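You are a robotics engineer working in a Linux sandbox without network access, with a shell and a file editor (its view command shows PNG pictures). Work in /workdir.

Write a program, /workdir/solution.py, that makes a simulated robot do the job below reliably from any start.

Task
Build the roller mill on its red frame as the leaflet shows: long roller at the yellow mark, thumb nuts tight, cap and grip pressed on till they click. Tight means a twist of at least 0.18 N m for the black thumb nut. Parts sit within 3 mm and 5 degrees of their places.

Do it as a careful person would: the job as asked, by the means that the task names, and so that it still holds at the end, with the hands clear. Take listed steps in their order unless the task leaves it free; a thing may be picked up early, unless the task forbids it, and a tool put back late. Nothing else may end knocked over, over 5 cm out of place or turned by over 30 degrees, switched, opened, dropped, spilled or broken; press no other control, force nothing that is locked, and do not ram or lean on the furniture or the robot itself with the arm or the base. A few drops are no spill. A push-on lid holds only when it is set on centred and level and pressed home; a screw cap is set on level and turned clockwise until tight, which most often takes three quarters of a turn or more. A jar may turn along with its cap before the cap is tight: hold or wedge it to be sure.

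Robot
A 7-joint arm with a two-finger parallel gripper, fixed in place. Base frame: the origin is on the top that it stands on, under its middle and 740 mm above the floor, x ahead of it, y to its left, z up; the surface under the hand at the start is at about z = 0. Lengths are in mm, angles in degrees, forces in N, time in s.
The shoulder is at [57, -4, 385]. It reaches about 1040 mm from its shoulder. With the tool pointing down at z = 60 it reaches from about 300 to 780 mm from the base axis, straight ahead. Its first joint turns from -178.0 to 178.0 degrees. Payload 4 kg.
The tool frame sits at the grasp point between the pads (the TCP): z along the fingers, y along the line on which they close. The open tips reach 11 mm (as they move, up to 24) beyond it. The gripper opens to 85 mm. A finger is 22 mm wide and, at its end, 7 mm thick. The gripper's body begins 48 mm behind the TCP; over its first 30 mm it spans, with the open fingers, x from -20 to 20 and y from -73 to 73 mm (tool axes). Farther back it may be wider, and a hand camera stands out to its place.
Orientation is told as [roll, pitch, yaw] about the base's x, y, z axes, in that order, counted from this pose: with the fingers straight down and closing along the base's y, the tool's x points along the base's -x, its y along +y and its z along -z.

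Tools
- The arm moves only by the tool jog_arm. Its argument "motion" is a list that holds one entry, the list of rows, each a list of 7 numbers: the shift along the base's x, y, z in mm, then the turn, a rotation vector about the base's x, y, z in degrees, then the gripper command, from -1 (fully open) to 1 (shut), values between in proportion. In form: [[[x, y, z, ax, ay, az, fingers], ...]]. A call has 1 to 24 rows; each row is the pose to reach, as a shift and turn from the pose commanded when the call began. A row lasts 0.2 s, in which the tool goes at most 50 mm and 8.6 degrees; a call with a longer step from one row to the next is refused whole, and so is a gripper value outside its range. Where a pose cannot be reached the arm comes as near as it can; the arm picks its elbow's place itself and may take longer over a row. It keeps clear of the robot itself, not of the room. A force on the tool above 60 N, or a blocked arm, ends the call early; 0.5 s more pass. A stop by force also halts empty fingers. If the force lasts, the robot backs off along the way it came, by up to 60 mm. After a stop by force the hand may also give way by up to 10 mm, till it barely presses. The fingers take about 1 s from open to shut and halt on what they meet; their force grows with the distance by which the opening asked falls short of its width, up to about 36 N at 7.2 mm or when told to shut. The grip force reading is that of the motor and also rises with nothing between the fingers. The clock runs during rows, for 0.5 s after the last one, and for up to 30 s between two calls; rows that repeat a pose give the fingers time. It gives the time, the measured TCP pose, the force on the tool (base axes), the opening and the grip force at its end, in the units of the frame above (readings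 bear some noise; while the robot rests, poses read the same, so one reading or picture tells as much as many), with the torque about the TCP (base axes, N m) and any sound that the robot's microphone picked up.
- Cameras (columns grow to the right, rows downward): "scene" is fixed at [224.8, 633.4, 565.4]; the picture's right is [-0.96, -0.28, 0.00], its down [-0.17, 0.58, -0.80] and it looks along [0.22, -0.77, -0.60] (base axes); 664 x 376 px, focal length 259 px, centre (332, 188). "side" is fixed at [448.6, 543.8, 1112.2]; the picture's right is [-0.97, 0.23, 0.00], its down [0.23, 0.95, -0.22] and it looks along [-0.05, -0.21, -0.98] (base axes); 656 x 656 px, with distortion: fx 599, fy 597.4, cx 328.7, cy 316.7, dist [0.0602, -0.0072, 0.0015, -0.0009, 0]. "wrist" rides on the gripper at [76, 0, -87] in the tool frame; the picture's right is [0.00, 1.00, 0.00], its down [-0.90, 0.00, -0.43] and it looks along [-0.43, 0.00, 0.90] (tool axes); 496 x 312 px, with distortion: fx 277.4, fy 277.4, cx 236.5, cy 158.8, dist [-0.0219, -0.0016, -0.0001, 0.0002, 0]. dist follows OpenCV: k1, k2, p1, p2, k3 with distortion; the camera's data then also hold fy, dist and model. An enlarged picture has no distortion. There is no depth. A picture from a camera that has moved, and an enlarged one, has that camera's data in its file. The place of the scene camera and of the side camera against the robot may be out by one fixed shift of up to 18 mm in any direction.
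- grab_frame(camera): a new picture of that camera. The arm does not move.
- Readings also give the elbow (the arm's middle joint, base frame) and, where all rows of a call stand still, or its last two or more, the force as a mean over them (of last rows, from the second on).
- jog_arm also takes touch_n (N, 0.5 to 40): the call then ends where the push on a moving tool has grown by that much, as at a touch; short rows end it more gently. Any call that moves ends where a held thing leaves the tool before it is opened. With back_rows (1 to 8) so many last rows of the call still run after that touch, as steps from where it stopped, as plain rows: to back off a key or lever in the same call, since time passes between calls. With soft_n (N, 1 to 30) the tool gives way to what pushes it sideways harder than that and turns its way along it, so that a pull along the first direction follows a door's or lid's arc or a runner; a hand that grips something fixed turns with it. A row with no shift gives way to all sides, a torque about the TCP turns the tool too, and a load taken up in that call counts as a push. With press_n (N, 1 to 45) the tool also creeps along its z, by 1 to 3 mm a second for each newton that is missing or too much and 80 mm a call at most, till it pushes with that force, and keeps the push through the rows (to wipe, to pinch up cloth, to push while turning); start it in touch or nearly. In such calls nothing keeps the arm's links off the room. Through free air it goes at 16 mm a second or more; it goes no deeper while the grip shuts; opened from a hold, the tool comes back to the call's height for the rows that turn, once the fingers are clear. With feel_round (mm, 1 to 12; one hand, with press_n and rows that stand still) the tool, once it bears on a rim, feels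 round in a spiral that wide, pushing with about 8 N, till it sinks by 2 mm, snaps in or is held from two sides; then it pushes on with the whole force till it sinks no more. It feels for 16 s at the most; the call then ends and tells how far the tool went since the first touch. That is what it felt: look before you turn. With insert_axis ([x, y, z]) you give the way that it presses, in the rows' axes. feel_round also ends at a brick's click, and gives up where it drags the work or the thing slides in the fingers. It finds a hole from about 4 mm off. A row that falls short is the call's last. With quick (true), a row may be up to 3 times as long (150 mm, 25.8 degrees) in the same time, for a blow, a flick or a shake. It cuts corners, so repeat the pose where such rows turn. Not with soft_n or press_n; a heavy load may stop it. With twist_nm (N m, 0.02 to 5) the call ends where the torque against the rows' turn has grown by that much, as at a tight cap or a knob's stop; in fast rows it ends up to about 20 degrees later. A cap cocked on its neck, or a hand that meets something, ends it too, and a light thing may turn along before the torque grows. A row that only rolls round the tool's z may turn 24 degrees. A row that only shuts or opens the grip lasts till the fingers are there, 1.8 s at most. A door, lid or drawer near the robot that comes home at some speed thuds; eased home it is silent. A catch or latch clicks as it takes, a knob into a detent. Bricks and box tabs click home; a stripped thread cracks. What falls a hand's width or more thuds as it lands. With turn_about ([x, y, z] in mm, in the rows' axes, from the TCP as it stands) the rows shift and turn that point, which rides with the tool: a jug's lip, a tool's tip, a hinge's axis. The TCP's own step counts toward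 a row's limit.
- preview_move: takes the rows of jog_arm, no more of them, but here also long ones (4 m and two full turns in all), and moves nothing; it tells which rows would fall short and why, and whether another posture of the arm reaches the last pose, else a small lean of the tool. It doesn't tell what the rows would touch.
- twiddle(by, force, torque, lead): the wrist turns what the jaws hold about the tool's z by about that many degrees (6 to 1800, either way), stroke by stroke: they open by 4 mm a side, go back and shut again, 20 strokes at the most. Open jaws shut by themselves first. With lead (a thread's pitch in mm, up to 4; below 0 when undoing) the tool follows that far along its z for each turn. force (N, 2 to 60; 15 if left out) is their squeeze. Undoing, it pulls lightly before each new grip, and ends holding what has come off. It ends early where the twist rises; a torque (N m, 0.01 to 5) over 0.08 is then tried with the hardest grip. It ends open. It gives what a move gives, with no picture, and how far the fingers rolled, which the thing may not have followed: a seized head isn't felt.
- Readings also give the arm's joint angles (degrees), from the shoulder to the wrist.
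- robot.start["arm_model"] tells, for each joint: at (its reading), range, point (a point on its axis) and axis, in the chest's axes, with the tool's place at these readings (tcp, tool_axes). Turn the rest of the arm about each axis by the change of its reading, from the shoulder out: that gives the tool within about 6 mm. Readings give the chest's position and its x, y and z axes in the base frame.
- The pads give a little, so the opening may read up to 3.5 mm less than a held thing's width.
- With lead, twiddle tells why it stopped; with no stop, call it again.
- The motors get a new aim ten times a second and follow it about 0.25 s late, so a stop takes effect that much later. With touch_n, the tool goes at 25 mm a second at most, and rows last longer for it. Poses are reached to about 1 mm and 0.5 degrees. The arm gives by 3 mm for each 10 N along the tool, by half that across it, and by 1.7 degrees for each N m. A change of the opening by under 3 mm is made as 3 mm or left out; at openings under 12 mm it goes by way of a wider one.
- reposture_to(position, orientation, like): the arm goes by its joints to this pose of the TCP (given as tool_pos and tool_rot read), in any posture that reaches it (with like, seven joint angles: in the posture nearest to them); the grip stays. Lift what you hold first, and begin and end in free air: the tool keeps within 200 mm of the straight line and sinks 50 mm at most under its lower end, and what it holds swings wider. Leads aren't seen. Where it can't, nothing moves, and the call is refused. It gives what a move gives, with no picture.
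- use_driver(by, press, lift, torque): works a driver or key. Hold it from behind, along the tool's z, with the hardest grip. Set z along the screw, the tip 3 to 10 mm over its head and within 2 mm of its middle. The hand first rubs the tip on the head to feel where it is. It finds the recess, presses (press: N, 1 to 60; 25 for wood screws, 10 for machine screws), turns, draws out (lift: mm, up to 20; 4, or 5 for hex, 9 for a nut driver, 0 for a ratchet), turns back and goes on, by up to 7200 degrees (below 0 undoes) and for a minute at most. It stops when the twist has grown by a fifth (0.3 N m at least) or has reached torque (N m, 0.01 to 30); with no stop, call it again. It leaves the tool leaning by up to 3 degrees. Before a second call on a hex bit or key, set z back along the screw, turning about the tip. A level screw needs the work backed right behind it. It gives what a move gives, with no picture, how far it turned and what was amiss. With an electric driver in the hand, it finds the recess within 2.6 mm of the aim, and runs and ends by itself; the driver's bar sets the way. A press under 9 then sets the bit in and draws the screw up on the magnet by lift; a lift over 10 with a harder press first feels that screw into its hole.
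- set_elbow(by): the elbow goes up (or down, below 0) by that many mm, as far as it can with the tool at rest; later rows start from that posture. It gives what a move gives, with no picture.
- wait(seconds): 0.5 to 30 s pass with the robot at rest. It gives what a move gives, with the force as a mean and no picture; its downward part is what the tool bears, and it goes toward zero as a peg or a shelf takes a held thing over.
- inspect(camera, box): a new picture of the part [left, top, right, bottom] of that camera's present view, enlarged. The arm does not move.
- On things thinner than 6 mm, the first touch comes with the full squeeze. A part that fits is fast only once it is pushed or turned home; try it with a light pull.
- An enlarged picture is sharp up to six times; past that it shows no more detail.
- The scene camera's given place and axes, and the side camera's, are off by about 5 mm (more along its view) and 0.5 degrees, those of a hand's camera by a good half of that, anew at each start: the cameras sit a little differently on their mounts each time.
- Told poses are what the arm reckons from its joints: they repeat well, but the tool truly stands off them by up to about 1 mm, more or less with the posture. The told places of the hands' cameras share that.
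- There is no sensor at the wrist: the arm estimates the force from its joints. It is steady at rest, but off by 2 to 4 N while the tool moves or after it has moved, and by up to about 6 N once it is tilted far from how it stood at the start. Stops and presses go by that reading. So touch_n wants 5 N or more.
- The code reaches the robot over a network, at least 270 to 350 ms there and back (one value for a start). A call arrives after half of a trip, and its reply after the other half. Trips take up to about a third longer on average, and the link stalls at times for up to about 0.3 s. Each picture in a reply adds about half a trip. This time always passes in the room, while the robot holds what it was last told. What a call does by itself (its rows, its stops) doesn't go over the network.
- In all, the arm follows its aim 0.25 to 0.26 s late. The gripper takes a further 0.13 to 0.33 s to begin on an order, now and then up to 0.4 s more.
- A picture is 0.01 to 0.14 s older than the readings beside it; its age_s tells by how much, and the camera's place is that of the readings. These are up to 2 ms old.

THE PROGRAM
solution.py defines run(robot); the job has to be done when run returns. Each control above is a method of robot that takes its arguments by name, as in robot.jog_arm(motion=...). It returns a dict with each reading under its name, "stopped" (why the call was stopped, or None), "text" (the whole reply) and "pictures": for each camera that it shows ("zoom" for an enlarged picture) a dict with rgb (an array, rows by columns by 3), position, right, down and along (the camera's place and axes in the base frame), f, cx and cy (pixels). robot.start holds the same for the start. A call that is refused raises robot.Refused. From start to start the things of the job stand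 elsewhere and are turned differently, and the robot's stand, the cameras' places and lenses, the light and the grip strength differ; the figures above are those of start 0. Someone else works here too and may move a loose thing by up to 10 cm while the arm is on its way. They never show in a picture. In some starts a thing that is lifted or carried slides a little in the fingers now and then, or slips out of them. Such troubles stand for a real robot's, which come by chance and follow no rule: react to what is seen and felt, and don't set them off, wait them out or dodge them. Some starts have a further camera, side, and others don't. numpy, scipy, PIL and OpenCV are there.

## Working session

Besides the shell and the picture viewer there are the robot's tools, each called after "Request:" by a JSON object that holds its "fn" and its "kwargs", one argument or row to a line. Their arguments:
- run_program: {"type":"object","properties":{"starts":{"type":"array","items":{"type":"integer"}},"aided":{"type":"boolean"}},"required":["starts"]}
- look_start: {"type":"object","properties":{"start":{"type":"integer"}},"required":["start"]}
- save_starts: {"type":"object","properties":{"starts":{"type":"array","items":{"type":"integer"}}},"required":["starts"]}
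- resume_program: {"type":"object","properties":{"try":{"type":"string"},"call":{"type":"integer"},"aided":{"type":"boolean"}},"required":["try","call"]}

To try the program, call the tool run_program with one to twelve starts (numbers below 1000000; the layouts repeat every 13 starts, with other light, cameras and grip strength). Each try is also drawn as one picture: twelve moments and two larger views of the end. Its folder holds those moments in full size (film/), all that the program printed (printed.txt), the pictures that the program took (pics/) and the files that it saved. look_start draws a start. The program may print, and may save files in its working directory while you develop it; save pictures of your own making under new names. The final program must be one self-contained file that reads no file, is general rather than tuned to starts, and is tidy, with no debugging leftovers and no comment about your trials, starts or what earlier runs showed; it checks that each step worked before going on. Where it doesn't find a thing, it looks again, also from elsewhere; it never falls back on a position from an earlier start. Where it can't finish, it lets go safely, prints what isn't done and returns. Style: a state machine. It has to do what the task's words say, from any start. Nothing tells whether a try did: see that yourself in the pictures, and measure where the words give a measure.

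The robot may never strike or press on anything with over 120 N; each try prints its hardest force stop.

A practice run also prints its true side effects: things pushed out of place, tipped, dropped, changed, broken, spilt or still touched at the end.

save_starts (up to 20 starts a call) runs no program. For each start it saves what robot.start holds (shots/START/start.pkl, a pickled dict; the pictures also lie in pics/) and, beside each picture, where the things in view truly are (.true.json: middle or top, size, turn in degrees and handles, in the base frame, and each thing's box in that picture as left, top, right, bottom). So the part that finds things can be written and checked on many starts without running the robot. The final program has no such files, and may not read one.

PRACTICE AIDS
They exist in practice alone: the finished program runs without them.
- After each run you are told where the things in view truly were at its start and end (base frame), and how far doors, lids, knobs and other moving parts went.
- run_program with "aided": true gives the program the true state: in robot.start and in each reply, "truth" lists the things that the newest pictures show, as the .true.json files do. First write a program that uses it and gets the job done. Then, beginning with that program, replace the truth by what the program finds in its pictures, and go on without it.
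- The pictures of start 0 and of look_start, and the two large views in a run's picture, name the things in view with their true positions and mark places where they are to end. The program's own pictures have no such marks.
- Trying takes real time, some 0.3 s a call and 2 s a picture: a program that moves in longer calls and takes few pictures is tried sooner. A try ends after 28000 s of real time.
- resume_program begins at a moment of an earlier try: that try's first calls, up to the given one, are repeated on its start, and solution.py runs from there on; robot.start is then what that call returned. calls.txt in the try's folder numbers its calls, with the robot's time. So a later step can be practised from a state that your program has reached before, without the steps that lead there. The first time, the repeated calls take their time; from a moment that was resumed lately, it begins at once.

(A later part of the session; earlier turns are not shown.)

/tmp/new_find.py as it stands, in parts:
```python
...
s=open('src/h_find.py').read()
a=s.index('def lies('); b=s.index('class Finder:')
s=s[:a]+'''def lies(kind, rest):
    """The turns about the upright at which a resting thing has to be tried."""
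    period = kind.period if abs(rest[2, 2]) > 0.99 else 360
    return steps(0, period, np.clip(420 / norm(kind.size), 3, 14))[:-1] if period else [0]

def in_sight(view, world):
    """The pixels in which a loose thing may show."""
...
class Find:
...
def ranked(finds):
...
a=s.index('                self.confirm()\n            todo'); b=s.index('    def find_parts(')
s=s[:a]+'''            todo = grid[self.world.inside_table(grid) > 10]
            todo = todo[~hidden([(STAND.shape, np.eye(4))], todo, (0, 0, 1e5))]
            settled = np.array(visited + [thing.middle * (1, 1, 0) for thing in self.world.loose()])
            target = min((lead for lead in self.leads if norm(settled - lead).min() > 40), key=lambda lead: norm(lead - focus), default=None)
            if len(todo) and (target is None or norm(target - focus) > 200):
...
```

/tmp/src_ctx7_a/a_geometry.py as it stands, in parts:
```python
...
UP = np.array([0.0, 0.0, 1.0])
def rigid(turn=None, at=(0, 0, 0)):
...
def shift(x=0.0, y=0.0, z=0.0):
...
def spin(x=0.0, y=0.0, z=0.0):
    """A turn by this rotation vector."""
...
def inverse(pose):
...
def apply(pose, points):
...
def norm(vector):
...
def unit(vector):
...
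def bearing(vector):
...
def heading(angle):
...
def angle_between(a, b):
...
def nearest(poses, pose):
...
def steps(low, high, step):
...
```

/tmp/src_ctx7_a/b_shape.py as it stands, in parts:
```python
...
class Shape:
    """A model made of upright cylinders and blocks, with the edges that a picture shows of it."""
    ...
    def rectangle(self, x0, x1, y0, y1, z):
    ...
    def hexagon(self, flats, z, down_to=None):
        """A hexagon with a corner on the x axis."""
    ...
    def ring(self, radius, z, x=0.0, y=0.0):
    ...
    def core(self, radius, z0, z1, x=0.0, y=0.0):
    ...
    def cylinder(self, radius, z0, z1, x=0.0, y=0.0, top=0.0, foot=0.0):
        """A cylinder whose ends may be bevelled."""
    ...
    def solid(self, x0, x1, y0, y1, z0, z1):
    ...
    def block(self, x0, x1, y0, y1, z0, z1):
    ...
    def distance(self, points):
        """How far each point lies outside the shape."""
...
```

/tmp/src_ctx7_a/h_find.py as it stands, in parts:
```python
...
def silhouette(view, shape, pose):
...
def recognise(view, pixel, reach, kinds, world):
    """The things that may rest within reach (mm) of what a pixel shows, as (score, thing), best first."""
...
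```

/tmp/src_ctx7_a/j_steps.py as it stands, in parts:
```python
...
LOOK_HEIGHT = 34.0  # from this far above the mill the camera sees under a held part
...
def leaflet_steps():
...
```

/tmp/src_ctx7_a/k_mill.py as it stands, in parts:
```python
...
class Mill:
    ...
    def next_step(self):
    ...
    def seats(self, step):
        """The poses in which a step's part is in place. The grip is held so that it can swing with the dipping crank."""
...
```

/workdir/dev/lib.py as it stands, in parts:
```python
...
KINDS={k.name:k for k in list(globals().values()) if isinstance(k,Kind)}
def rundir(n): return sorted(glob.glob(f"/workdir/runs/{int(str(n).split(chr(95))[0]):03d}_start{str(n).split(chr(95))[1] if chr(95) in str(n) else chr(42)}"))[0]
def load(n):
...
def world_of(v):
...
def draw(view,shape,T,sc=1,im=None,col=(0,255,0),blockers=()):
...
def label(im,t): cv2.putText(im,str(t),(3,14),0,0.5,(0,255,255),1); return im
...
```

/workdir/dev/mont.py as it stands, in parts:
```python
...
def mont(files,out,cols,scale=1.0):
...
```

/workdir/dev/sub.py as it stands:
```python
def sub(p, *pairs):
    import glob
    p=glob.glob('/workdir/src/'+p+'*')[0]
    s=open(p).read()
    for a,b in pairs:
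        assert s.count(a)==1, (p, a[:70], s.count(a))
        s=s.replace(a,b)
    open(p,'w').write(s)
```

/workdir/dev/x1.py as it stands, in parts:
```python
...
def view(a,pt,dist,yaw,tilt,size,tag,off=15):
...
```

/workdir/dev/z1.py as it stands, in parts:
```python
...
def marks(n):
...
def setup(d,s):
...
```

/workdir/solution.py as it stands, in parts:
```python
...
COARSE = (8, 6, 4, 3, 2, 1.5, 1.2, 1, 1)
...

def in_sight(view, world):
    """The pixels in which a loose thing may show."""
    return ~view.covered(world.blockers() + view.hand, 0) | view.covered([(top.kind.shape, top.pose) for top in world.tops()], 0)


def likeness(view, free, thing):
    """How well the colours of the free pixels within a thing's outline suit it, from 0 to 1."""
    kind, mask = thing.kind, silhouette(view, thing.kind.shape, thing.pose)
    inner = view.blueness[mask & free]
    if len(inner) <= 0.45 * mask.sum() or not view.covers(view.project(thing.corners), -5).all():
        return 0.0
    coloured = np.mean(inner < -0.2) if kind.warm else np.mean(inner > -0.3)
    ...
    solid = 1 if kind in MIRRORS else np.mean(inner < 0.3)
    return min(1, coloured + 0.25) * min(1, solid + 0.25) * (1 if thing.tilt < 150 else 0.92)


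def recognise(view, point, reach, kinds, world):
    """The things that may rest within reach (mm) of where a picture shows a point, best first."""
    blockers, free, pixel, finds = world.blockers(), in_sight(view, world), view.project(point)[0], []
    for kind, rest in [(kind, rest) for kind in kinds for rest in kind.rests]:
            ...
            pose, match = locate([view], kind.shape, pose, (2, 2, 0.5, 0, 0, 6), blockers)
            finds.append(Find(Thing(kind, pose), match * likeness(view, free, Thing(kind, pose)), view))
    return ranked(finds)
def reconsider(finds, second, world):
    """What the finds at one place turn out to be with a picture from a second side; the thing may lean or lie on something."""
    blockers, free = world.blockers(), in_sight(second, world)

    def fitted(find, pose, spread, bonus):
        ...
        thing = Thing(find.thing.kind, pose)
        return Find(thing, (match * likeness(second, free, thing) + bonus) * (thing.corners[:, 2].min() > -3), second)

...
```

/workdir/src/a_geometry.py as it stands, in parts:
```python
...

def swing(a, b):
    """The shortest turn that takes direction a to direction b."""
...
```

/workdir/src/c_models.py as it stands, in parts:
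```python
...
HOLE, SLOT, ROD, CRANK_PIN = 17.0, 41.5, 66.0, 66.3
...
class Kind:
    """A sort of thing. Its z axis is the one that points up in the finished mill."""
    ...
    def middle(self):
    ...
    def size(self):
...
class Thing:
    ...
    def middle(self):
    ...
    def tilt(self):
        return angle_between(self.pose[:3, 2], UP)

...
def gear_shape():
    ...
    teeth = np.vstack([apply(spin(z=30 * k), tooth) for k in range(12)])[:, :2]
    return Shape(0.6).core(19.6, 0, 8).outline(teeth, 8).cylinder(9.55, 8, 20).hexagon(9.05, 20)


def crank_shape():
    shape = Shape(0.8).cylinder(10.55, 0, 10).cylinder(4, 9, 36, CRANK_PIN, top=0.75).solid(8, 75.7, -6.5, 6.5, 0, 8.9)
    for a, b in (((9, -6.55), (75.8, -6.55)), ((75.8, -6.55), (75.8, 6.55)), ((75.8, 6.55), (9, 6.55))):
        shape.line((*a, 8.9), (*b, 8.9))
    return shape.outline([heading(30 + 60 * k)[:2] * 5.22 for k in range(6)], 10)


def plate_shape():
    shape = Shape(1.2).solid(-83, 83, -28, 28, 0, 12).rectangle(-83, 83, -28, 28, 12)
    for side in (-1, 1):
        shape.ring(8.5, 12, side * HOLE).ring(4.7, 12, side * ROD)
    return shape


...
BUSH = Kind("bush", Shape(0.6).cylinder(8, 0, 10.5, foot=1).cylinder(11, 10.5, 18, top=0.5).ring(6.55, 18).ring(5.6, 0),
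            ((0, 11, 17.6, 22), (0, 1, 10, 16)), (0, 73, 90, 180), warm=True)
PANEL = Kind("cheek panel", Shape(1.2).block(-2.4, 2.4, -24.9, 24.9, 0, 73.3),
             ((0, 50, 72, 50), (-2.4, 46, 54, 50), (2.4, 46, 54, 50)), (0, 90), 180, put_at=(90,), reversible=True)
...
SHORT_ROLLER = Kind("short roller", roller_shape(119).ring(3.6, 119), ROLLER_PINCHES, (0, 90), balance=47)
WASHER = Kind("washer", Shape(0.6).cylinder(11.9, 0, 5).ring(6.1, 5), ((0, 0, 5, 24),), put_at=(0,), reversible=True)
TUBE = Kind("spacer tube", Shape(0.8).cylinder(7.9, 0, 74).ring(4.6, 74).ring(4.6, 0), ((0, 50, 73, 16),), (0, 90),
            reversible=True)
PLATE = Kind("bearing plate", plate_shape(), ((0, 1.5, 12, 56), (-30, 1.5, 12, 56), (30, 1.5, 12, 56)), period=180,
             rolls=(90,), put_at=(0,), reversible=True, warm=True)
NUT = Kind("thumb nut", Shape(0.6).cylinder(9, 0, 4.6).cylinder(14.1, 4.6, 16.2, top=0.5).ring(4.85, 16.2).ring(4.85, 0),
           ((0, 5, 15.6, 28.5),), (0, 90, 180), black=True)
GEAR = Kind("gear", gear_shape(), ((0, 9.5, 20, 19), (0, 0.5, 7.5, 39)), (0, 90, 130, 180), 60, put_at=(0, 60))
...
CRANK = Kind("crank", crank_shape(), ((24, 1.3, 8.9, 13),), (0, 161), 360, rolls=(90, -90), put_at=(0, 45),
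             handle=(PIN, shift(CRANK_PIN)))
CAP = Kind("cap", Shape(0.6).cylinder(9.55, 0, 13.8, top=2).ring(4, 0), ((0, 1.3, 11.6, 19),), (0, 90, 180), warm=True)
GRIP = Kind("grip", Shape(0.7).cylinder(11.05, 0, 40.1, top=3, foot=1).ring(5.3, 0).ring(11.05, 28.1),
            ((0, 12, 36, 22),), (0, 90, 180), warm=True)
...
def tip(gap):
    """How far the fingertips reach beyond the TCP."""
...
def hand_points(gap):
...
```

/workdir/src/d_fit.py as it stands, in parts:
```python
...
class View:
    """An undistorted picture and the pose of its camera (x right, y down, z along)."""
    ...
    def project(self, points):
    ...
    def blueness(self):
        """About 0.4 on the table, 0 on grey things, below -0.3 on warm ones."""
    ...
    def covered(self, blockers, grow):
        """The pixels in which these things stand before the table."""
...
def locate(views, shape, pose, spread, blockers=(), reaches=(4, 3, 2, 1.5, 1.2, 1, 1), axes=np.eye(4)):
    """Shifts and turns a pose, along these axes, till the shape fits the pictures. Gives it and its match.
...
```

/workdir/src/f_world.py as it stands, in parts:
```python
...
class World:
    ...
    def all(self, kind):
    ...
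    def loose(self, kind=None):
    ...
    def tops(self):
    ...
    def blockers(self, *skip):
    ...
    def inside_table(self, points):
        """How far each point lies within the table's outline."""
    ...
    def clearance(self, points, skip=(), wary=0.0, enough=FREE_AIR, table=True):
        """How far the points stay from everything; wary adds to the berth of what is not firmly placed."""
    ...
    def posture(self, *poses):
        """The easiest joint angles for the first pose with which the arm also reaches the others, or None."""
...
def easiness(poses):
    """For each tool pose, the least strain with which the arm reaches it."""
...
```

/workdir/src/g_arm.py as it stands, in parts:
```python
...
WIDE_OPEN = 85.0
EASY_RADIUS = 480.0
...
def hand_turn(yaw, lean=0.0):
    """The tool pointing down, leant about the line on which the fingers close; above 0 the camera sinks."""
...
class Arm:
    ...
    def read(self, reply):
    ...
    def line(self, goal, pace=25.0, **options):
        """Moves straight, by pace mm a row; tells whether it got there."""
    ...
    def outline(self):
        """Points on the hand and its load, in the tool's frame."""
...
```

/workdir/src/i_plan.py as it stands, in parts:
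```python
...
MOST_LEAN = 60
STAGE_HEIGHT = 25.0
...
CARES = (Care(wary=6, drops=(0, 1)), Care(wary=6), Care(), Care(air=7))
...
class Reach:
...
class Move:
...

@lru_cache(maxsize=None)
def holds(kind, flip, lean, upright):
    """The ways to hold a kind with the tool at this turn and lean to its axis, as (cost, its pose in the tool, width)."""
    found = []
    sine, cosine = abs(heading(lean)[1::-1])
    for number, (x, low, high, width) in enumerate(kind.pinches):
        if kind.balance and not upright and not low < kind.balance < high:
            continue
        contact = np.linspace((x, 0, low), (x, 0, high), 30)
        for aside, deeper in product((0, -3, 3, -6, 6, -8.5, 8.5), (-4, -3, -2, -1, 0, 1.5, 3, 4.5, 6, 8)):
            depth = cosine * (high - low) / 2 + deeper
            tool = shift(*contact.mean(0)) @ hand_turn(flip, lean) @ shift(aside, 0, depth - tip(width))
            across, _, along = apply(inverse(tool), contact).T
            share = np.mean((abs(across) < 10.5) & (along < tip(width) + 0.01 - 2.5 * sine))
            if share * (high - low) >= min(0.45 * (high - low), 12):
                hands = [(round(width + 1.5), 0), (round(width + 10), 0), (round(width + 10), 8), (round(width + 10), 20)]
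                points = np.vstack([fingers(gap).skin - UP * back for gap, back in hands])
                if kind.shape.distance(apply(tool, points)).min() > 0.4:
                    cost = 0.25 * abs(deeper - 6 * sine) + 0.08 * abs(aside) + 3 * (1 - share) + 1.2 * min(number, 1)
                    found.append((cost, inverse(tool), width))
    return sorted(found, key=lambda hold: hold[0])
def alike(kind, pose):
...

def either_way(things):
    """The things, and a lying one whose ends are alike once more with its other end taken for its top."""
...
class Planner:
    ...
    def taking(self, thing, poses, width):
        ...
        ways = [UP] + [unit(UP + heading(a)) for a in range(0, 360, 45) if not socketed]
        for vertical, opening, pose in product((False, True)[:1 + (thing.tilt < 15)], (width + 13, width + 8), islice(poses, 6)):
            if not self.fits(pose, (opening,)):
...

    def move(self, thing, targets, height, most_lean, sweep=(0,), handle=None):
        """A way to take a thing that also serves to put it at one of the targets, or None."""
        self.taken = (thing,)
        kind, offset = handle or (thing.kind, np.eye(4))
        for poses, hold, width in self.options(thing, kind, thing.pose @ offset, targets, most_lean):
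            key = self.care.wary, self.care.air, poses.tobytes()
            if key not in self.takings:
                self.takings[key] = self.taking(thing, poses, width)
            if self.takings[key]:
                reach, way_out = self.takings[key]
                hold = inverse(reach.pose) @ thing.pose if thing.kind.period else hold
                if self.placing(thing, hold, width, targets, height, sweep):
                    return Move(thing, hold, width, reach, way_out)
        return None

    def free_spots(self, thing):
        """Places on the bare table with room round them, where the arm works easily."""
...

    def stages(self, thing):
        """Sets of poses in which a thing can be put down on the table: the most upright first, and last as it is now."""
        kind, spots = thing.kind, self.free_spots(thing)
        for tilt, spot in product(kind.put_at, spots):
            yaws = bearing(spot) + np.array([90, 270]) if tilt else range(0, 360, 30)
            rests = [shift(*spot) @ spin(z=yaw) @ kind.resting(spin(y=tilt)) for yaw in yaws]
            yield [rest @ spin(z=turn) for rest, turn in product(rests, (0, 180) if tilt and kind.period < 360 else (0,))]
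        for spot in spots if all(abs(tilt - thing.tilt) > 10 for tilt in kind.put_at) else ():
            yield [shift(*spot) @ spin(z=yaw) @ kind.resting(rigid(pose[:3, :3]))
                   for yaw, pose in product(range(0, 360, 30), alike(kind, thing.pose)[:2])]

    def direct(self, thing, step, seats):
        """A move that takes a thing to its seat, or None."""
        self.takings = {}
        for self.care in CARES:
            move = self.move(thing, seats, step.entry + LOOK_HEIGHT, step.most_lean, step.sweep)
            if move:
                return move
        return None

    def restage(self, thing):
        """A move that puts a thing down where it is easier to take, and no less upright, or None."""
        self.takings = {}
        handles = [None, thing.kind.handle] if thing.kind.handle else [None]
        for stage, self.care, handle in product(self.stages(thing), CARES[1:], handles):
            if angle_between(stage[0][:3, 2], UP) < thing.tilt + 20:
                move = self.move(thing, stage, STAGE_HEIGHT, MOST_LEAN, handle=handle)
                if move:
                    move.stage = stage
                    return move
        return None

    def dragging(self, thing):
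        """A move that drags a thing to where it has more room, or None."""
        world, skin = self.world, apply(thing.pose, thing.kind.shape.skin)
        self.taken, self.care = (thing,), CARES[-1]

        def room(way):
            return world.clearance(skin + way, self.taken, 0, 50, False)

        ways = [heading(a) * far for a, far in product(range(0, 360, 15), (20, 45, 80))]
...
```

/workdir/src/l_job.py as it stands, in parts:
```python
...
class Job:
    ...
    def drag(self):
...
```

View /workdir/view/a.png

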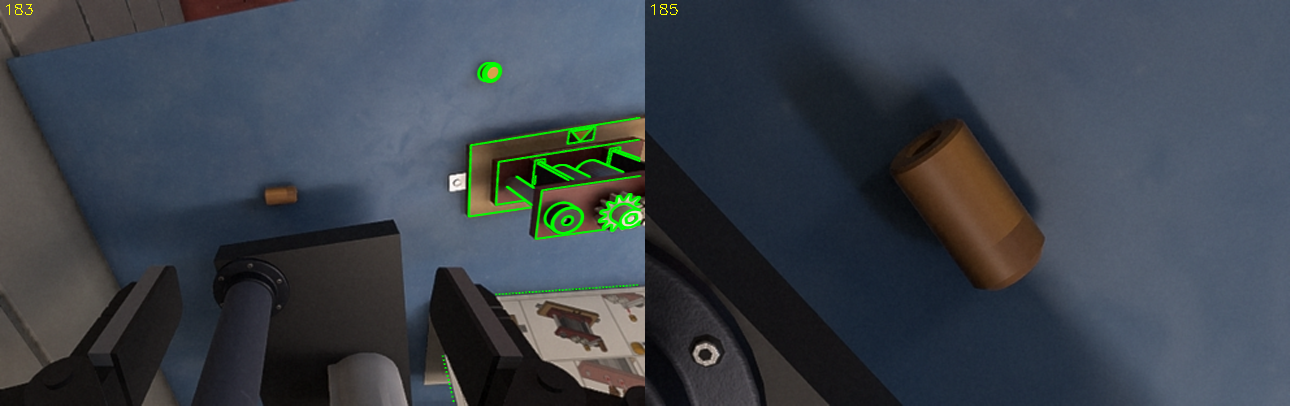

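```bash
cd /workdir && export OMP_NUM_THREADS=1; python dev/z2.py 31_16 "thumb nut" | awk 'NR<5 || NR%2==0'; grep -h "plan grip" runs/028_start19/log.txt | cut -c1-120
```

```text
[-166.05  359.76   14.11] -85.3588664161496 [[   0.      1.      0.    190.04]
 [   1.     -0.      0.    240.87]
 [  -1.      0.     -0.   1434.94]] []
lean -150.0 tool lean  60 toward    95 cam   -85 ease   7.8 clear  -20.8 posture False take False
lean -135.0 tool lean  45 toward    95 cam   -85 ease   4.1 clear  -19.5 posture False take False
lean -120.0 tool lean  30 toward    95 cam   -85 ease   3.6 clear  -17.8 posture False take False
lean -105.0 tool lean  15 toward    95 cam   -85 ease   3.2 clear  -15.6 posture False take False
lean  -90.0 tool lean   0 toward   -85 cam   -85 ease   2.8 clear  -13.1 posture True take False
lean  -75.0 tool lean  15 toward   -85 cam   -85 ease   4.1 clear  -11.6 posture True take False
lean  -60.0 tool lean  30 toward   -85 cam   -85 ease   5.4 clear  -10.3 posture False take False
lean  -45.0 tool lean  45 toward   -85 cam   -85 ease   inf clear   -9.0 posture False take False
lean  -30.0 tool lean  60 toward   -85 cam   -85 ease   inf clear  -16.7 posture False take False
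lean   37.5 tool lean  53 toward   -85 cam    95 ease   inf clear   -8.2 posture False take False
lean   52.5 tool lean  38 toward   -85 cam    95 ease   3.4 clear   -9.5 posture False take False
lean   67.5 tool lean  23 toward   -85 cam    95 ease   2.5 clear  -10.8 posture True take False
lean   82.5 tool lean   8 toward   -85 cam    95 ease   3.5 clear  -12.4 posture True take False
lean   97.5 tool lean   7 toward    95 cam    95 ease   1.6 clear  -14.4 posture False take False
lean  112.5 tool lean  22 toward    95 cam    95 ease   1.1 clear  -16.8 posture False take False
lean  127.5 tool lean  37 toward    95 cam    95 ease   1.1 clear  -18.7 posture False take False
lean  142.5 tool lean  52 toward    95 cam    95 ease   1.3 clear  -20.3 posture False take False
[719]   plan grip [ 20.1  234.45  11.08] tilt 90.0 lean 60.0 stage Care(wary=6, room=0.8, air=18.0, drops=(0, 1, 2.5, 4)
[736]   plan grip [170.83 383.69  20.05] tilt 0.0 lean 7.5 direct Care(wary=6, room=0.8, air=18.0, drops=(0, 1))
[749]   plan grip [260.48 353.86  10.92] tilt 90.0 lean 37.5 stage Care(wary=0.0, room=0.8, air=7, drops=(0, 1, 2.5, 4))
[770]   plan grip [170.83 383.69  20.05] tilt 0.0 lean 7.5 direct Care(wary=6, room=0.8, air=18.0, drops=(0, 1))
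```

```bash
cd /workdir && for s in 16 18 20 26 27 30 37; do awk -v s=$s '/  plan/{p=$0} /  refit|upended/{r=r" | "$0} /STATE TAKE/{r=""} /no longer there/{print s, substr(p,1,60), substr(r,1,130); f=1} /found/{if(f){print "      ", $0; f=0}}' runs/031_start$s/log.txt; done; grep -h "  refit" runs/031_*/log.txt | awk '{k=$4; for(i=1;i<=NF;i++) if($i=="match") m=$(i+1); a[k]=a[k]" "m} END{for(k in a) print k, a[k]}' | python -c "
import sys
for l in sys.stdin:
    w=l.split(); v=sorted(map(float,w[1:])); print(w[0],len(v),v[:9],v[len(v)//2])"
```

```text
16 [1180]   plan bush [358.68 435.83   8.99] tilt 0.0 lean 0.0   | [1182]   upended 0.03 as it is 0.03 | [1182]   refit 176 bush match 0.03 by [ 7.01  2.91 -0.  ] [-0.  0. -0.]
       [1186] found bush [319.72 483.79   9.07] 0.0
18 [937]   plan gear [ 471.72 -292.86   19.6 ] tilt 90.0 lean 3  | [942]   upended 0.31 as it is 0.06 | [942]   refit 168 gear match 0.31 by [-5.27 -8.   -0.  ] [ 13.12 178.73 -15.68]
       [953] found gear [330.06 -85.39  10.  ] 0.0
18 [997]   plan gear [ 578.96 -372.59   19.56] tilt 90.0 lean 7  | [1001]   upended 0.04 as it is 0.06 | [1001]   refit 180 gear match 0.06 by [ 0.92 -0.52 -0.  ] [19.39  4.88  0.19]
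       [1027] found gear [303.71 246.58   9.91] 0.0
20 [1101]   plan gear [695.78 140.76   9.98] tilt 180.0 lean 0.  | [1105]   upended 0.03 as it is 0.08 | [1105]   refit 196 gear match 0.08 by [-6.43  4.49  0.  ] [-0.    0.   19.94]
       [1135] found gear [-60.56 326.5    9.88] 0.0
26 [888]   plan bush [506.44  53.49  10.98] tilt 90.0 lean 0.0   | [892]   upended 0.05 as it is 0.06 | [892]   refit 166 bush match 0.06 by [ 7.83 -2.23 -0.  ] [-0.   -0.   -0.38]
       [896] found bush [540.57  92.18   9.92] 73.0
27 [972]   plan gear [623.86 109.03  10.01] tilt 180.0 lean 0.0  | [976]   upended 0.04 as it is 0.09 | [976]   refit 160 gear match 0.09 by [ 5.67 11.16  0.  ] [-0.   -0.   10.07]
       [1000] found gear [ 63.47 306.91   9.8 ] 0.0
30 [943]   plan gear [607.24  88.12  19.6 ] tilt 90.0 lean 30.0  | [946]   upended 0.32 as it is 0.07 | [946]   refit 172 gear match 0.32 by [-8.54 -3.8  -0.  ] [ 125.67 -124.84  -31.23]
       [966] found gear [ 581.62 -154.48   19.59] 90.0
37 [813]   plan bush [327.62 362.03   8.95] tilt 0.0 lean 0.0 d  | [815]   upended 0.03 as it is 0.03 | [815]   refit 156 bush match 0.03 by [ 1.12  9.22 -0.  ] [-0. -0.  0.]
       [820] found bush [381.96 307.29   8.94] 0.0
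37 [1148]   plan gear [679.08  96.57   9.98] tilt 180.0 lean 0.  | [1152]   upended 0.03 as it is 0.08 | [1152]   refit 197 gear match 0.08 by [ 5.09 -3.5   0.  ] [-0.    0.   30.03]
       [1158] found gear [393.23 105.82   9.85] 0.0
spacer 22 [0.71, 0.72, 0.73, 0.76, 0.76, 0.77, 0.77, 0.77, 0.77] 0.79
cap 6 [0.85, 0.86, 0.86, 0.86, 0.87, 0.89] 0.86
washer 22 [0.77, 0.77, 0.78, 0.79, 0.79, 0.79, 0.79, 0.79, 0.8] 0.8
cheek 33 [0.66, 0.67, 0.69, 0.71, 0.74, 0.74, 0.76, 0.76, 0.77] 0.82
gear 22 [0.06, 0.08, 0.08, 0.09, 0.31, 0.32, 0.76, 0.76, 0.77] 0.78
bush 74 [0.03, 0.03, 0.06, 0.63, 0.64, 0.67, 0.67, 0.68, 0.68] 0.71
thumb 24 [0.03, 0.61, 0.62, 0.62, 0.62, 0.62, 0.62, 0.63, 0.64] 0.65
short 11 [0.6, 0.6, 0.61, 0.63, 0.63, 0.65, 0.65, 0.67, 0.69] 0.65
long 13 [0.45, 0.56, 0.59, 0.6, 0.62, 0.62, 0.64, 0.64, 0.64] 0.64
bearing 13 [0.79, 0.8, 0.83, 0.84, 0.85, 0.85, 0.86, 0.87, 0.88] 0.86
crank 7 [0.62, 0.65, 0.71, 0.73, 0.76, 0.78, 0.84] 0.73
tray 2 [0.94, 0.94] 0.94
grip 16 [0.59, 0.67, 0.69, 0.7, 0.71, 0.71, 0.72, 0.72, 0.73] 0.73
```

```bash
cd /workdir && export OMP_NUM_THREADS=1; cat > dev/z3.py <<'EOF'
exec(open('dev/lib.py').read())
ims=[]
for k in (BUSH,PANEL,SHORT_ROLLER,WASHER,TUBE,PLATE,NUT,GEAR,CRANK,CAP,GRIP):
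    for r in k.rests:
        eye=np.array([-150,-80,430.]); T=spin(z=50)@r; al=unit(apply(T,k.middle)-eye); ri=unit(np.cross(al,UP)); 
        v=View(dict(rgb=np.zeros((130,130,3)),right=ri,down=np.cross(al,ri),along=al,position=eye,f=460*115/norm(k.size),cx=65,cy=65))
        im=np.zeros((130,130,3),np.uint8); im[silhouette(v,k.shape,T)]=(90,60,60)
        ims.append(label(draw(v,k.shape,T,1,im),k.name[:7]+str(round(angle_between(T[:3,2],UP)))))
mont(ims,'view/a.png',10)
EOF
python dev/z3.py
```

```text
(no output)
```

View /workdir/view/a.png

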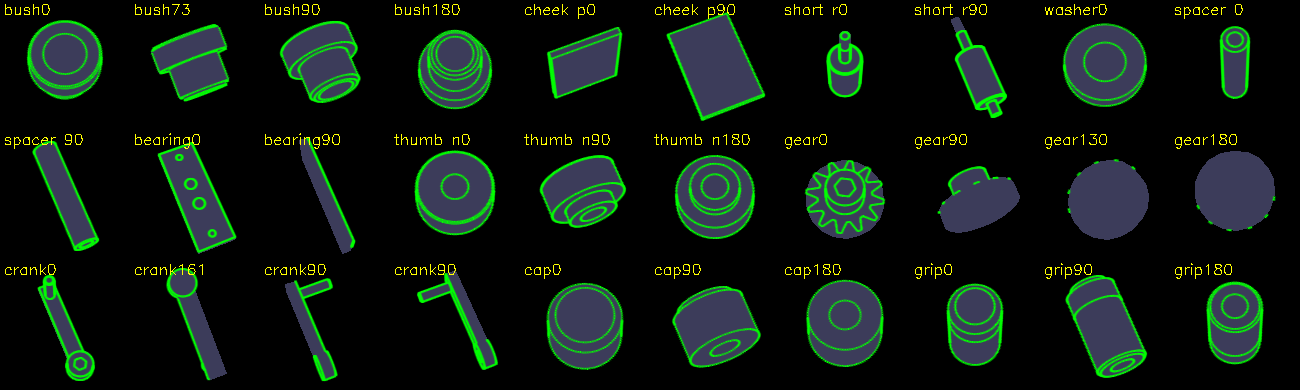

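```bash
cd /workdir && export OMP_NUM_THREADS=1; cp -r src /tmp/src_ctx8_a; cat > dev/z4.py <<'EOF'
# matches of gear, plate, crank on the views of refit / load / check, at the state after them
exec(open('dev/lib.py').read())
import re,collections
R=collections.defaultdict(list)
for n in sys.argv[1].split(','):
    V=load(n)
    for l in open(rundir(n)+'/log.txt'):
        m=re.search(r'  (refit|load|check) (\d+) (gear|bearing plate|crank) match ([\d.]+)',l)
        if not m or float(m[4])<0.4: continue
        i=int(m[2]); v=V[i]; nx=V[min(i+1,len(V)-1)]; w=world_of(nx); k=KINDS[m[3]]
        if m[1]=='load' and not nx.d['load']: continue
        t=min(w.all(k),key=lambda t:norm(v.project(t.middle)[0]-v.size/2)) if m[1]!='load' else min(w.all(k),key=lambda t:norm((t.pose-nx.d['hand']@nx.d['hold']).ravel()))
        if m[1]=='load': t.pose=v.d['hand']@nx.d['hold']
        p,ma=locate([v],k.shape,t.pose,(1,1,0.3,0,0,2),w.blockers(t),COARSE[3:])
        R[m[3],m[1]].append((float(m[4]),ma,norm((p-t.pose)[:3,3])))
for k,a in R.items(): a=np.array(a); print(k,len(a),'was',a[:,0].mean().round(2),'now',a[:,1].mean().round(2),'min',a[:,1].min().round(2),'moved',a[:,2].mean().round(2),a[:,2].max().round(2))
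EOF
python - <<'EOF'
exec(open('dev/sub.py').read())
sub('c_', ('''    return Shape(0.6).core(19.6, 0, 8).outline(teeth, 8).cylinder(9.55, 8, 20).hexagon(9.05, 20)
''','''    shape = Shape(0.6).core(19.6, 0, 8).outline(teeth, 0).outline(teeth, 8).cylinder(9.55, 8, 20)
    for tooth_tip in teeth[norm(teeth) > 19]:
        shape.line((*tooth_tip, 0), (*tooth_tip, 8))
    return shape.hexagon(9.05, 0).hexagon(9.05, 20)
'''),
('''    for a, b in (((9, -6.55), (75.8, -6.55)), ((75.8, -6.55), (75.8, 6.55)), ((75.8, 6.55), (9, 6.55))):
        shape.line((*a, 8.9), (*b, 8.9))
    return shape.outline([heading(30 + 60 * k)[:2] * 5.22 for k in range(6)], 10)
''','''    hexagon = [heading(30 + 60 * k)[:2] * 5.22 for k in range(6)]
    return shape.outline(hexagon, 0).outline(hexagon, 10)
'''),
('''.cylinder(4, 9, 36, CRANK_PIN, top=0.75).solid(8, 75.7, -6.5, 6.5, 0, 8.9)''','''.cylinder(4, 9, 36, CRANK_PIN, top=0.75).block(7, 75.8, -6.55, 6.55, 0, 8.9)'''),
('''    shape = Shape(1.2).solid(-83, 83, -28, 28, 0, 12).rectangle(-83, 83, -28, 28, 12)
    for side in (-1, 1):
        shape.ring(8.5, 12, side * HOLE).ring(4.7, 12, side * ROD)
    return shape
''','''    shape = Shape(1.2).block(-83, 83, -28, 28, 0, 12)
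    for side, z in product((-1, 1), (0, 12)):
        shape.ring(8.5, z, side * HOLE).ring(4.7, z, side * ROD)
    return shape
'''))
EOF
python dev/z4.py 31_18,31_20,31_27,31_28,31_30,31_37; python dev/z3.py
```

```text
('bearing plate', 'refit') 7 was 0.85 now 0.08 min 0.04 moved 0.21 0.32
('bearing plate', 'load') 12 was 0.84 now 0.84 min 0.77 moved 0.07 0.32
('bearing plate', 'check') 6 was 0.89 now 0.88 min 0.86 moved 0.38 0.57
('gear', 'refit') 14 was 0.79 now 0.06 min 0.04 moved 0.13 0.2
('gear', 'load') 24 was 0.64 now 0.68 min 0.62 moved 0.06 0.26
('gear', 'check') 11 was 0.76 now 0.73 min 0.67 moved 0.13 0.3
('crank', 'refit') 6 was 0.71 now 0.19 min 0.06 moved 0.67 1.27
('crank', 'load') 13 was 0.65 now 0.64 min 0.47 moved 0.07 0.19
('crank', 'check') 6 was 0.68 now 0.68 min 0.58 moved 0.07 0.14
```

```bash
cd /workdir && export OMP_NUM_THREADS=1; sed -i "s/w=world_of(nx); k=/w=world_of(v if m[1]=='refit' else nx); k=/; s/(1,1,0.3,0,0,2),w.blockers(t),COARSE\[3:\]/(1,1,0.3,0,0,2),w.blockers(t),COARSE/" dev/z4.py; python dev/z4.py 31_18,31_20,31_27,31_28,31_30,31_37 | grep refit
cat > dev/z5.py <<'EOF'
# all kinds tried on the identify views of the first survey; truth = where the parts were later taken
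exec(open('dev/lib.py').read())
import re
ALL=list(dict.fromkeys(s.kind for s in leaflet_steps()))
for n in sys.argv[1].split(','):
    V=load(n); L=open(rundir(n)+'/log.txt').read().split('STATE PLAN')[0]
    for m in re.finditer(r'identify (\d+) \[(.*?)\] (.*)',L):
        i=int(m[1]); at=np.array(m[2].split(),float); out=[]
        same=[j for j in (i-1,i,i+1) if j<len(V) and norm(V[j].eye-V[i].eye)<0.01 and V[j].focal>300 and norm(V[j].project(at)[0]-V[j].size/2)<60]
        for j in same:
            v=V[j]; w=world_of(v); small=v.focal==max(V[k].focal for k in same) and (len(same)>1 or v.focal>900)
            out+=recognise(v,at,22,[k for k in ALL if (k.size.max()<50)==small and k not in (WASHER,TUBE,PANEL)],w)
        seen={}
        for f in ranked(out): seen.setdefault((f.thing.kind.name[:6],round(f.thing.tilt)),round(float(f.score),2))
        print(n,i,at[:2].round(),[(*k,s) for k,s in list(seen.items())[:3] if s>0.3],flush=True)
EOF
(timeout 560 python dev/z5.py 31_22,31_18,31_20 > /tmp/z5a.txt 2>&1 &); timeout 560 python dev/z5.py 31_30,31_27,31_37 > /tmp/z5b.txt 2>&1; sleep 3; cat /tmp/z5a.txt /tmp/z5b.txt | python -c "
import sys,re
for l in sys.stdin:
    c=eval(l[l.index('] [')+2:]) if '] [' in l else print(l)
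    if c and (len(c)>1 and c[1][2]>0.42 or c[0][2]<0.6): print(l.strip())"; cat /tmp/z5?.txt | wc -l
```

```text
('bearing plate', 'refit') 7 was 0.85 now 0.86 min 0.81 moved 0.72 1.19
('gear', 'refit') 14 was 0.79 now 0.73 min 0.68 moved 0.46 0.72
('crank', 'refit') 6 was 0.71 now 0.7 min 0.61 moved 0.54 0.73
31_22 18 [522.  39.] [('crank', 90, 0.47), ('short ', 90, 0.46), ('long r', 90, 0.44)]
31_22 22 [522.  39.] [('crank', 90, 0.47), ('short ', 90, 0.46), ('long r', 90, 0.43)]
31_22 23 [382. 292.] [('gear', 0, 0.77), ('gear', 180, 0.43)]
31_22 31 [388. 215.] [('cap', 0, 0.81), ('cap', 180, 0.57)]
31_22 36 [527.  29.] [('crank', 90, 0.54), ('short ', 90, 0.53), ('long r', 90, 0.5)]
31_22 47 [ 15. 311.] [('grip', 90, 0.63), ('cap', 90, 0.45)]
31_18 17 [ 575. -369.] [('gear', 90, 0.44), ('thumb ', 90, 0.42)]
31_18 18 [ 476. -290.] [('thumb ', 90, 0.48), ('gear', 90, 0.35)]
31_18 23 [330. -85.] [('gear', 0, 0.72), ('gear', 180, 0.45)]
31_18 28 [553. 102.] [('cap', 0, 0.84), ('cap', 180, 0.66)]
31_18 29 [523.  -3.] [('bush', 0, 0.73), ('bush', 180, 0.44)]
31_18 32 [ 484. -281.] [('short ', 0, 0.69), ('long r', 0, 0.6)]
31_18 40 [330. -85.] [('crank', 90, 0.48)]
31_20 17 [705. 135.] [('thumb ', 90, 0.48), ('gear', 90, 0.37)]
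31_20 20 [606. 137.] [('thumb ', 90, 0.48), ('gear', 90, 0.37)]
31_20 25 [365. 372.] [('bush', 180, 0.63), ('bush', 0, 0.56), ('cap', 180, 0.42)]
31_20 26 [328. 391.] [('cap', 0, 0.87), ('cap', 180, 0.69), ('bush', 0, 0.31)]
31_20 39 [ 89. 302.] [('bearin', 0, 0.73), ('bush', 73, 0.51)]
31_30 17 [604.  97.] [('thumb ', 90, 0.55), ('gear', 90, 0.44)]
31_30 18 [174. 353.] [('gear', 0, 0.76), ('gear', 180, 0.43)]
31_30 23 [598. 109.] [('short ', 0, 0.74), ('long r', 0, 0.65), ('gear', 90, 0.34)]
31_30 27 [504. 183.] [('bush', 0, 0.5)]
31_30 29 [239. 382.] [('cap', 0, 0.82), ('cap', 180, 0.66)]
31_30 30 [111. 360.] [('thumb ', 0, 0.59), ('thumb ', 180, 0.35)]
31_27 17 [630. 101.] [('bush', 0, 0.56), ('thumb ', 90, 0.55), ('gear', 90, 0.42)]
31_27 18 [415. 385.] [('gear', 0, 0.82), ('gear', 180, 0.44), ('gear', 90, 0.32)]
31_27 23 [354. 404.] [('cap', 0, 0.82), ('cap', 180, 0.65), ('bush', 0, 0.31)]
31_27 26 [483. 128.] [('bush', 0, 0.5), ('crank', 90, 0.32)]
31_27 32 [578.  96.] [('short ', 0, 0.73), ('long r', 0, 0.65), ('crank', 161, 0.33)]
31_27 39 [731. 160.] [('long r', 0, 0.55), ('short ', 0, 0.55)]
31_37 17 [683.  95.] [('thumb ', 90, 0.52), ('gear', 90, 0.37)]
31_37 19 [109. 346.] [('grip', 90, 0.73), ('bush', 73, 0.44), ('bush', 90, 0.35)]
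31_37 21 [393. 107.] [('gear', 0, 0.71), ('gear', 180, 0.43)]
31_37 27 [266. 349.] [('cap', 0, 0.85), ('cap', 180, 0.67)]
31_37 41 [719. 138.] [('long r', 0, 0.51), ('short ', 0, 0.49), ('crank', 90, 0.36)]
31_37 48 [-22. 379.] [('crank', 0, 0.77), ('crank', 161, 0.58)]
100
```

```bash
cd /workdir && export OMP_NUM_THREADS=1; python - <<'EOF'
exec(open('dev/sub.py').read())
sub('h_', ('''def in_sight(view, world):
    """The pixels in which a loose thing may show."""
    return ~view.covered(world.blockers() + view.hand, 0) | view.covered([(top.kind.shape, top.pose) for top in world.tops()], 0)


def likeness(view, free, thing):
    """How well the colours of the free pixels within a thing's outline suit it, from 0 to 1."""
    kind, mask = thing.kind, silhouette(view, thing.kind.shape, thing.pose)
    inner = view.blueness[mask & free]
''','''def in_sight(view, world):
    """The pixels in which a loose thing may show, and those of them that should show the table if none does."""
    bare = ~view.covered(world.blockers() + view.hand, 0)
    return bare | view.covered([(top.kind.shape, top.pose) for top in world.tops()], 0), bare


def likeness(view, sight, thing):
    """How well the colours within a thing's outline suit it, and those round it the table, from 0 to 1."""
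    (free, bare), kind, mask = sight, thing.kind, silhouette(view, thing.kind.shape, thing.pose)
    inner = view.blueness[mask & free]
'''),
('''    return min(1, coloured + 0.25) * min(1, solid + 0.25) * (1 if thing.tilt < 150 else 0.92)
''','''    outside = cv2.distanceTransform(np.uint8(~mask), cv2.DIST_L2, 3) * norm(thing.middle - view.eye) / view.focal
    fringe = np.mean((bare & (view.blueness < 0.15))[(outside > 2) & (outside < 5)])
    thing.fringe = fringe  #D
    return np.prod(np.minimum(1, (coloured + 0.25, solid + 0.25, 1.1 - fringe))) * (1 if thing.tilt < 150 else 0.92)
'''),
('''    blockers, free, pixel, finds = world.blockers(), in_sight(view, world), view.project(point)[0], []''','''    blockers, sight, pixel, finds = world.blockers(), in_sight(view, world), view.project(point)[0], []'''),
('''match * likeness(view, free, Thing(kind, pose)), view))''','''match * likeness(view, sight, thing), view))'''),
('''            finds.append(Find(Thing(kind, pose), match''','''            thing = Thing(kind, pose)
            finds.append(Find(thing, match'''),
('''    blockers, free = world.blockers(), in_sight(second, world)''','''    blockers, sight = world.blockers(), in_sight(second, world)'''),
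('''likeness(second, free, thing)''','''likeness(second, sight, thing)'''))
s=open('dev/z5.py').read()
s=s.replace("round(float(f.score),2))","(round(float(f.score),2),round(float(getattr(f.thing,'fringe',-1)),2)))").replace("[(*k,s) for k,s in list(seen.items())[:3] if s>0.3]","[(*k,*s) for k,s in list(seen.items())[:3] if s[0]>0.25]")
open('dev/z5.py','w').write(s)
EOF
(timeout 560 python dev/z5.py 31_22,31_18,31_20 > /tmp/z5a.txt 2>&1 &); timeout 560 python dev/z5.py 31_30,31_27,31_37 > /tmp/z5b.txt 2>&1; sleep 3; cat /tmp/z5a.txt /tmp/z5b.txt | python -c "
import sys,re
for l in sys.stdin:
    c=eval(l[l.index('] [')+2:]) if '] [' in l else print(l)
    if c and (c[0][3]>0.1 or c[0][2]<0.6): print(l.strip())"
```

```text
31_22 18 [522.  39.] [('short ', 90, 0.46, 0.1), ('long r', 90, 0.44, 0.09), ('crank', 90, 0.29, 0.49)]
31_22 22 [522.  39.] [('short ', 90, 0.46, 0.09), ('long r', 90, 0.43, 0.08), ('crank', 90, 0.29, 0.49)]
31_22 36 [527.  29.] [('short ', 90, 0.53, 0.01), ('long r', 90, 0.5, 0.01), ('crank', 90, 0.46, 0.25)]
31_22 38 [522. -19.] [('thumb ', 90, 0.27, 0.17)]
31_18 17 [ 575. -369.] [('thumb ', 90, 0.33, 0.3), ('gear', 90, 0.3, 0.25)]
31_18 40 [330. -85.] [('crank', 90, 0.48, 0.11), ('crank', 161, 0.3, 0.01)]
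31_18 45 [688.  11.] [('bush', 0, 0.52, 0.34)]
31_20 17 [705. 135.] [('gear', 90, 0.27, 0.37), ('thumb ', 90, 0.26, 0.56)]
31_30 17 [604.  97.] [('thumb ', 90, 0.34, 0.48), ('gear', 90, 0.27, 0.43)]
31_30 27 [504. 183.] [('bush', 0, 0.5, 0.0), ('crank', 0, 0.28, 0.01)]
31_30 30 [111. 360.] [('thumb ', 0, 0.59, 0.0), ('thumb ', 180, 0.35, 0.0)]
31_27 17 [630. 101.] [('bush', 0, 0.49, 0.23), ('cap', 90, 0.26, 0.44)]
31_27 26 [483. 128.] [('bush', 0, 0.5, 0.0), ('crank', 90, 0.32, 0.0)]
31_27 29 [646.  77.] [('bush', 0, 0.63, 0.11), ('grip', 180, 0.31, 0.07), ('grip', 0, 0.27, 0.06)]
31_27 39 [731. 160.] [('long r', 0, 0.55, 0.0), ('short ', 0, 0.55, 0.0)]
31_37 17 [683.  95.] [('thumb ', 90, 0.31, 0.51)]
31_37 41 [719. 138.] [('long r', 0, 0.51, 0.0), ('short ', 0, 0.49, 0.0), ('crank', 90, 0.36, 0.0)]
```

```bash
cd /workdir && export OMP_NUM_THREADS=1; python - <<'EOF'
exec(open('dev/sub.py').read())
sub('h_', ('1.1 - fringe)))','1.1 - 1.2 * fringe)))'), ("    thing.fringe = fringe  #D\n",""))
s=open('src/i_plan.py').read()
a=s.index('    def move(self, thing, targets'); b=s.index('    def free_spots')
s=s[:a]+'''    def move(self, thing, targets, height, most_lean, sweep=(0,), handle=None):
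        """A way to take a thing that also serves to put it at one of the targets, or None."""
        self.taken = (thing,)
        kind, offset = handle or (thing.kind, np.eye(4))
        for poses, hold, width in self.options(thing, kind, thing.pose @ offset, np.array(targets) @ offset, most_lean):
            key = self.care.wary, self.care.air, poses.tobytes()
            if key not in self.takings:
                self.takings[key] = self.taking(thing, poses, width)
            if self.takings[key]:
                reach, way_out = self.takings[key]
                hold = inverse(reach.pose) @ thing.pose if thing.kind.period or handle else hold
                if self.placing(thing, hold, width, targets, height, sweep):
                    return Move(thing, hold, width, reach, way_out)
        return None

'''+s[b:]
a=s.index('    def stages(self, thing):')
s=s[:a]+'''    def stages(self, thing):
        """Sets of poses in which a thing can be put down on the table: the most upright first, and last as it is now."""
        kind, spots = thing.kind, self.free_spots(thing)
        attitudes = [[spin(y=tilt) @ spin(z=roll) for roll in range(0, 360, {0: 180, 60: 15}.get(kind.period, kind.period) if tilt else 360)]
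                     for tilt in kind.put_at]
        if thing.tilt > kind.put_at[0] - 10:
            attitudes.append([rigid(pose[:3, :3]) for pose in (thing.pose, *alike(kind, thing.pose)[:2])])
        for turns, spot in product(attitudes, spots):
            yield [shift(*spot) @ spin(z=yaw) @ rest for yaw, rest in product(range(0, 360, 30), map(kind.resting, turns))]

    def direct(self, thing, step, seats, cares=CARES):
        """A move that takes a thing to its seat, or None."""
        for self.care in cares:
            move = self.move(thing, seats, step.entry + LOOK_HEIGHT, step.most_lean, step.sweep)
            if move:
                return move
        return None

    def leads_on(self, thing, stage, step, seats):
        """Those poses of a stage from which a thing can go on to its seat, or at least be put down more upright."""
        pose, care, verdicts = thing.pose, self.care, {}

        def verdict(there):
            axes = tuple(np.rint(10 * there[:3, 2 * (thing.kind.period < 180):3]).flat)
            if axes not in verdicts:
                thing.pose = there
                better = (each for each in self.stages(thing) if tilt_of(each[0]) < thing.tilt - 20)
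                verdicts[axes] = bool(self.direct(thing, step, seats, CARES[2:3])
                                      or any(self.move(thing, each, STAGE_HEIGHT, MOST_LEAN) for each in islice(better, 1)))
            return verdicts[axes]

        kept = list(filter(verdict, stage))
        thing.pose, self.care = pose, care
        return kept

    def restage(self, thing, step, seats):
        """A move that puts a thing down out of the way, or where it is easier to take, or None."""
        for stage in self.stages(thing):
            turned = abs(tilt_of(stage[0]) - thing.tilt) > 1
            for self.care, handle in product(CARES[1:], handles(thing, turned)) if tilt_of(stage[0]) < thing.tilt + 1 else ():
                move = stage and self.move(thing, stage, STAGE_HEIGHT, MOST_LEAN, handle=handle)
                if move and thing.kind is step.kind:
                    stage = self.leads_on(thing, stage, step, seats)
                    move = stage and self.move(thing, stage, STAGE_HEIGHT, MOST_LEAN, handle=handle)
                if move:
                    move.stage = stage
                    return move
        return None

    def dragging(self, thing):
        """A move that drags a thing toward a free spot, to where it has more room, or None."""
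        world, skin = self.world, apply(thing.pose, thing.kind.shape.skin)
        self.taken, self.care = (thing,), CARES[-1]
        spots = np.array(self.free_spots(thing) + [EASY_RADIUS * unit(thing.middle)])
        top = thing.middle * (1, 1, 0) + UP * skin[norm((skin - thing.middle)[:, :2]) < 9, 2].max()

        def room(way):
            return world.clearance(skin + way, self.taken, 0, 80, False)

        ways = [heading(a) * far for a, far in product(range(0, 360, 15), (25, 50, 80))]
        ways = [way for way, inside in zip(ways, world.inside_table(thing.middle + ways)) if inside > min(60, norm(way))
                and all(room(way * share + 2 * UP) > min(room(2 * UP), 0) - 1.5 for share in steps(0.1, 1, 0.1))]
        for way in sorted(ways, key=lambda way: norm(spots - thing.middle - way).min() / 4 - room(way + 12 * UP))[:12]:
            poses = np.array([shift(*top) @ hand_turn(bearing(way) + turn, lean) @ shift(-11 * np.sign(lean), 0, -tip(0))
                              for lean, turn in product((0, -20, 20, -40, 40), range(0, 360, 30))])
            for pose in poses[self.untried(poses, easiness(poses) + np.arange(len(poses)) / 6)]:
                if all(self.fits(shift(*way * share) @ pose, (0,)) for share in steps(0, 1, 0.2)):
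                    gate = self.gate(pose, UP, hand_points(0), 24, (), hand_points(0))
                    joints = None if gate is None else world.posture(gate, pose, shift(*way) @ pose)
                    if joints is not None:
                        return Move(thing, None, 0, Reach(pose, gate, joints, 0), shift(*way) @ pose)
        return None

    def plan(self, step, seats):
        """The next move toward a step: its part to its seat or to a better place, else a neighbour out of the way, else a drag."""
        self.takings = {}
        things = sorted(self.world.loose(step.kind), key=lambda thing: (round(thing.tilt / 45), norm(thing.middle - seats[0][:3, 3])))
        neighbours = [other for thing in things[:1] for other in self.world.loose()
                      if other not in things and thing.kind.shape.distance(apply(inverse(thing.pose), other.corners)).min() < 45]
        moves = chain((self.direct(thing, step, seats) for thing in either_way(things)),
                      (self.restage(thing, step, seats) for thing in either_way(things + neighbours)), map(self.dragging, things))
        return next(filter(None, moves), None)


'''
s=s.replace('''def either_way(things):''','''@lru_cache(maxsize=None)
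def two_ends(across, length, height):
    """A lying thing of this size, as a block that is pinched from end to end."""
    shape = Shape().solid(-across / 2, across / 2, -length / 2, length / 2, -height / 2, height / 2)
    return Kind("two ends", shape, ((0, -height / 5, height / 5, length),), period=180)


def handles(thing, turned):
    """What a thing can be held by: all of it (None), its handle or, if it lies and is not to be turned over, its two ends."""
    kind, axis = thing.kind, thing.pose[:3, 2]
    if kind.handle:
        return [None, kind.handle]
    if turned or abs(thing.tilt - 90) > 25 or kind.size[2] > WIDE_OPEN - 9:
        return [None]
    across = unit(np.cross(axis, UP))
    block = rigid(np.array([across, axis, np.cross(across, axis)]).T, thing.middle)
    return [None, (two_ends(*np.ptp(apply(inverse(block), thing.corners), axis=0).round(1)), inverse(thing.pose) @ block)]


def either_way(things):''')
s=s.replace("(width + 13, width + 8), islice","(min(width + 13, WIDE_OPEN), width + 8), islice")
s=s.replace("            key = self.care.wary, self.care.air, poses.tobytes()","            key = thing, self.care.wary, self.care.air, poses.tobytes()")
open('src/i_plan.py','w').write(s)
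sub('a_', ('''def swing(a, b):''','''def tilt_of(pose):
    return angle_between(pose[:3, 2], UP)


def swing(a, b):'''))
sub('c_', ("        return angle_between(self.pose[:3, 2], UP)","        return tilt_of(self.pose)"))
EOF
cat > dev/z6.py <<'EOF'
# z6.py RUN kind : plan the step of this kind at the first DRAG mark (or the last PLAN mark)
exec(open('dev/z1.py').read().split("if __name__")[0])
name=sys.argv[1]; M=marks(name); s=int(name.split('_')[1]); kind=KINDS[sys.argv[2]]
i=next((i for i,d in enumerate(M) if d['state']=='DRAG' and kind.name in d['step']),0)-1
if i<0: i=max(i for i,d in enumerate(M) if d['state']=='PLAN')
job=setup(M[i],s); st=job.mill.next_step(); pl=job.planner
for rep in range(4):
    t0=time.time(); seats=job.mill.seats(st); m=pl.plan(st,seats)
    if m is None: print('NONE',time.time()-t0); break
    th=m.thing
    print(th.kind.name,th.middle.round(),round(th.tilt),'drag' if m.hold is None else f'stage {len(m.stage)}' if m.stage else 'direct','lean',round(angle_between(m.reach.pose[:3,2],-UP)),'width',m.width,round(time.time()-t0,1),'s')
    if m.hold is None: th.pose=shift(*(m.way_out-m.reach.pose)[:3,3])@th.pose; continue
    if not m.stage: break
    r=pl.placing_as_held(th,m.hold,m.width,m.stage,25,(0,)); th.pose=nearest(m.stage,r.pose@m.hold)
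EOF
python dev/z6.py 31_34 grip; python dev/z6.py 31_16 "thumb nut"; python dev/z6.py 31_26 bush
```

```text
grip [-11. 243.  11.] 90 stage 18 lean 23 width 40.1 12.2 s
grip [375. 388.  11.] 90 stage 12 lean 38 width 22 0.8 s
grip [375. 388.  20.] 0 direct lean 0 width 22 0.1 s
thumb nut [-166.  360.   14.] 90 stage 14 lean 15 width 16.2 13.0 s
thumb nut [417. 432.  14.] 90 stage 12 lean 30 width 28.5 0.5 s
thumb nut [417. 432.   8.] 0 direct lean 0 width 28.5 0.1 s
bush [507.  53.  11.] 90 stage 12 lean 0 width 22 21.5 s
bush [507.  53.  11.] 90 stage 12 lean 38 width 22 3.4 s
bush [507.  53.   9.] 0 direct lean 0 width 22 0.2 s
```

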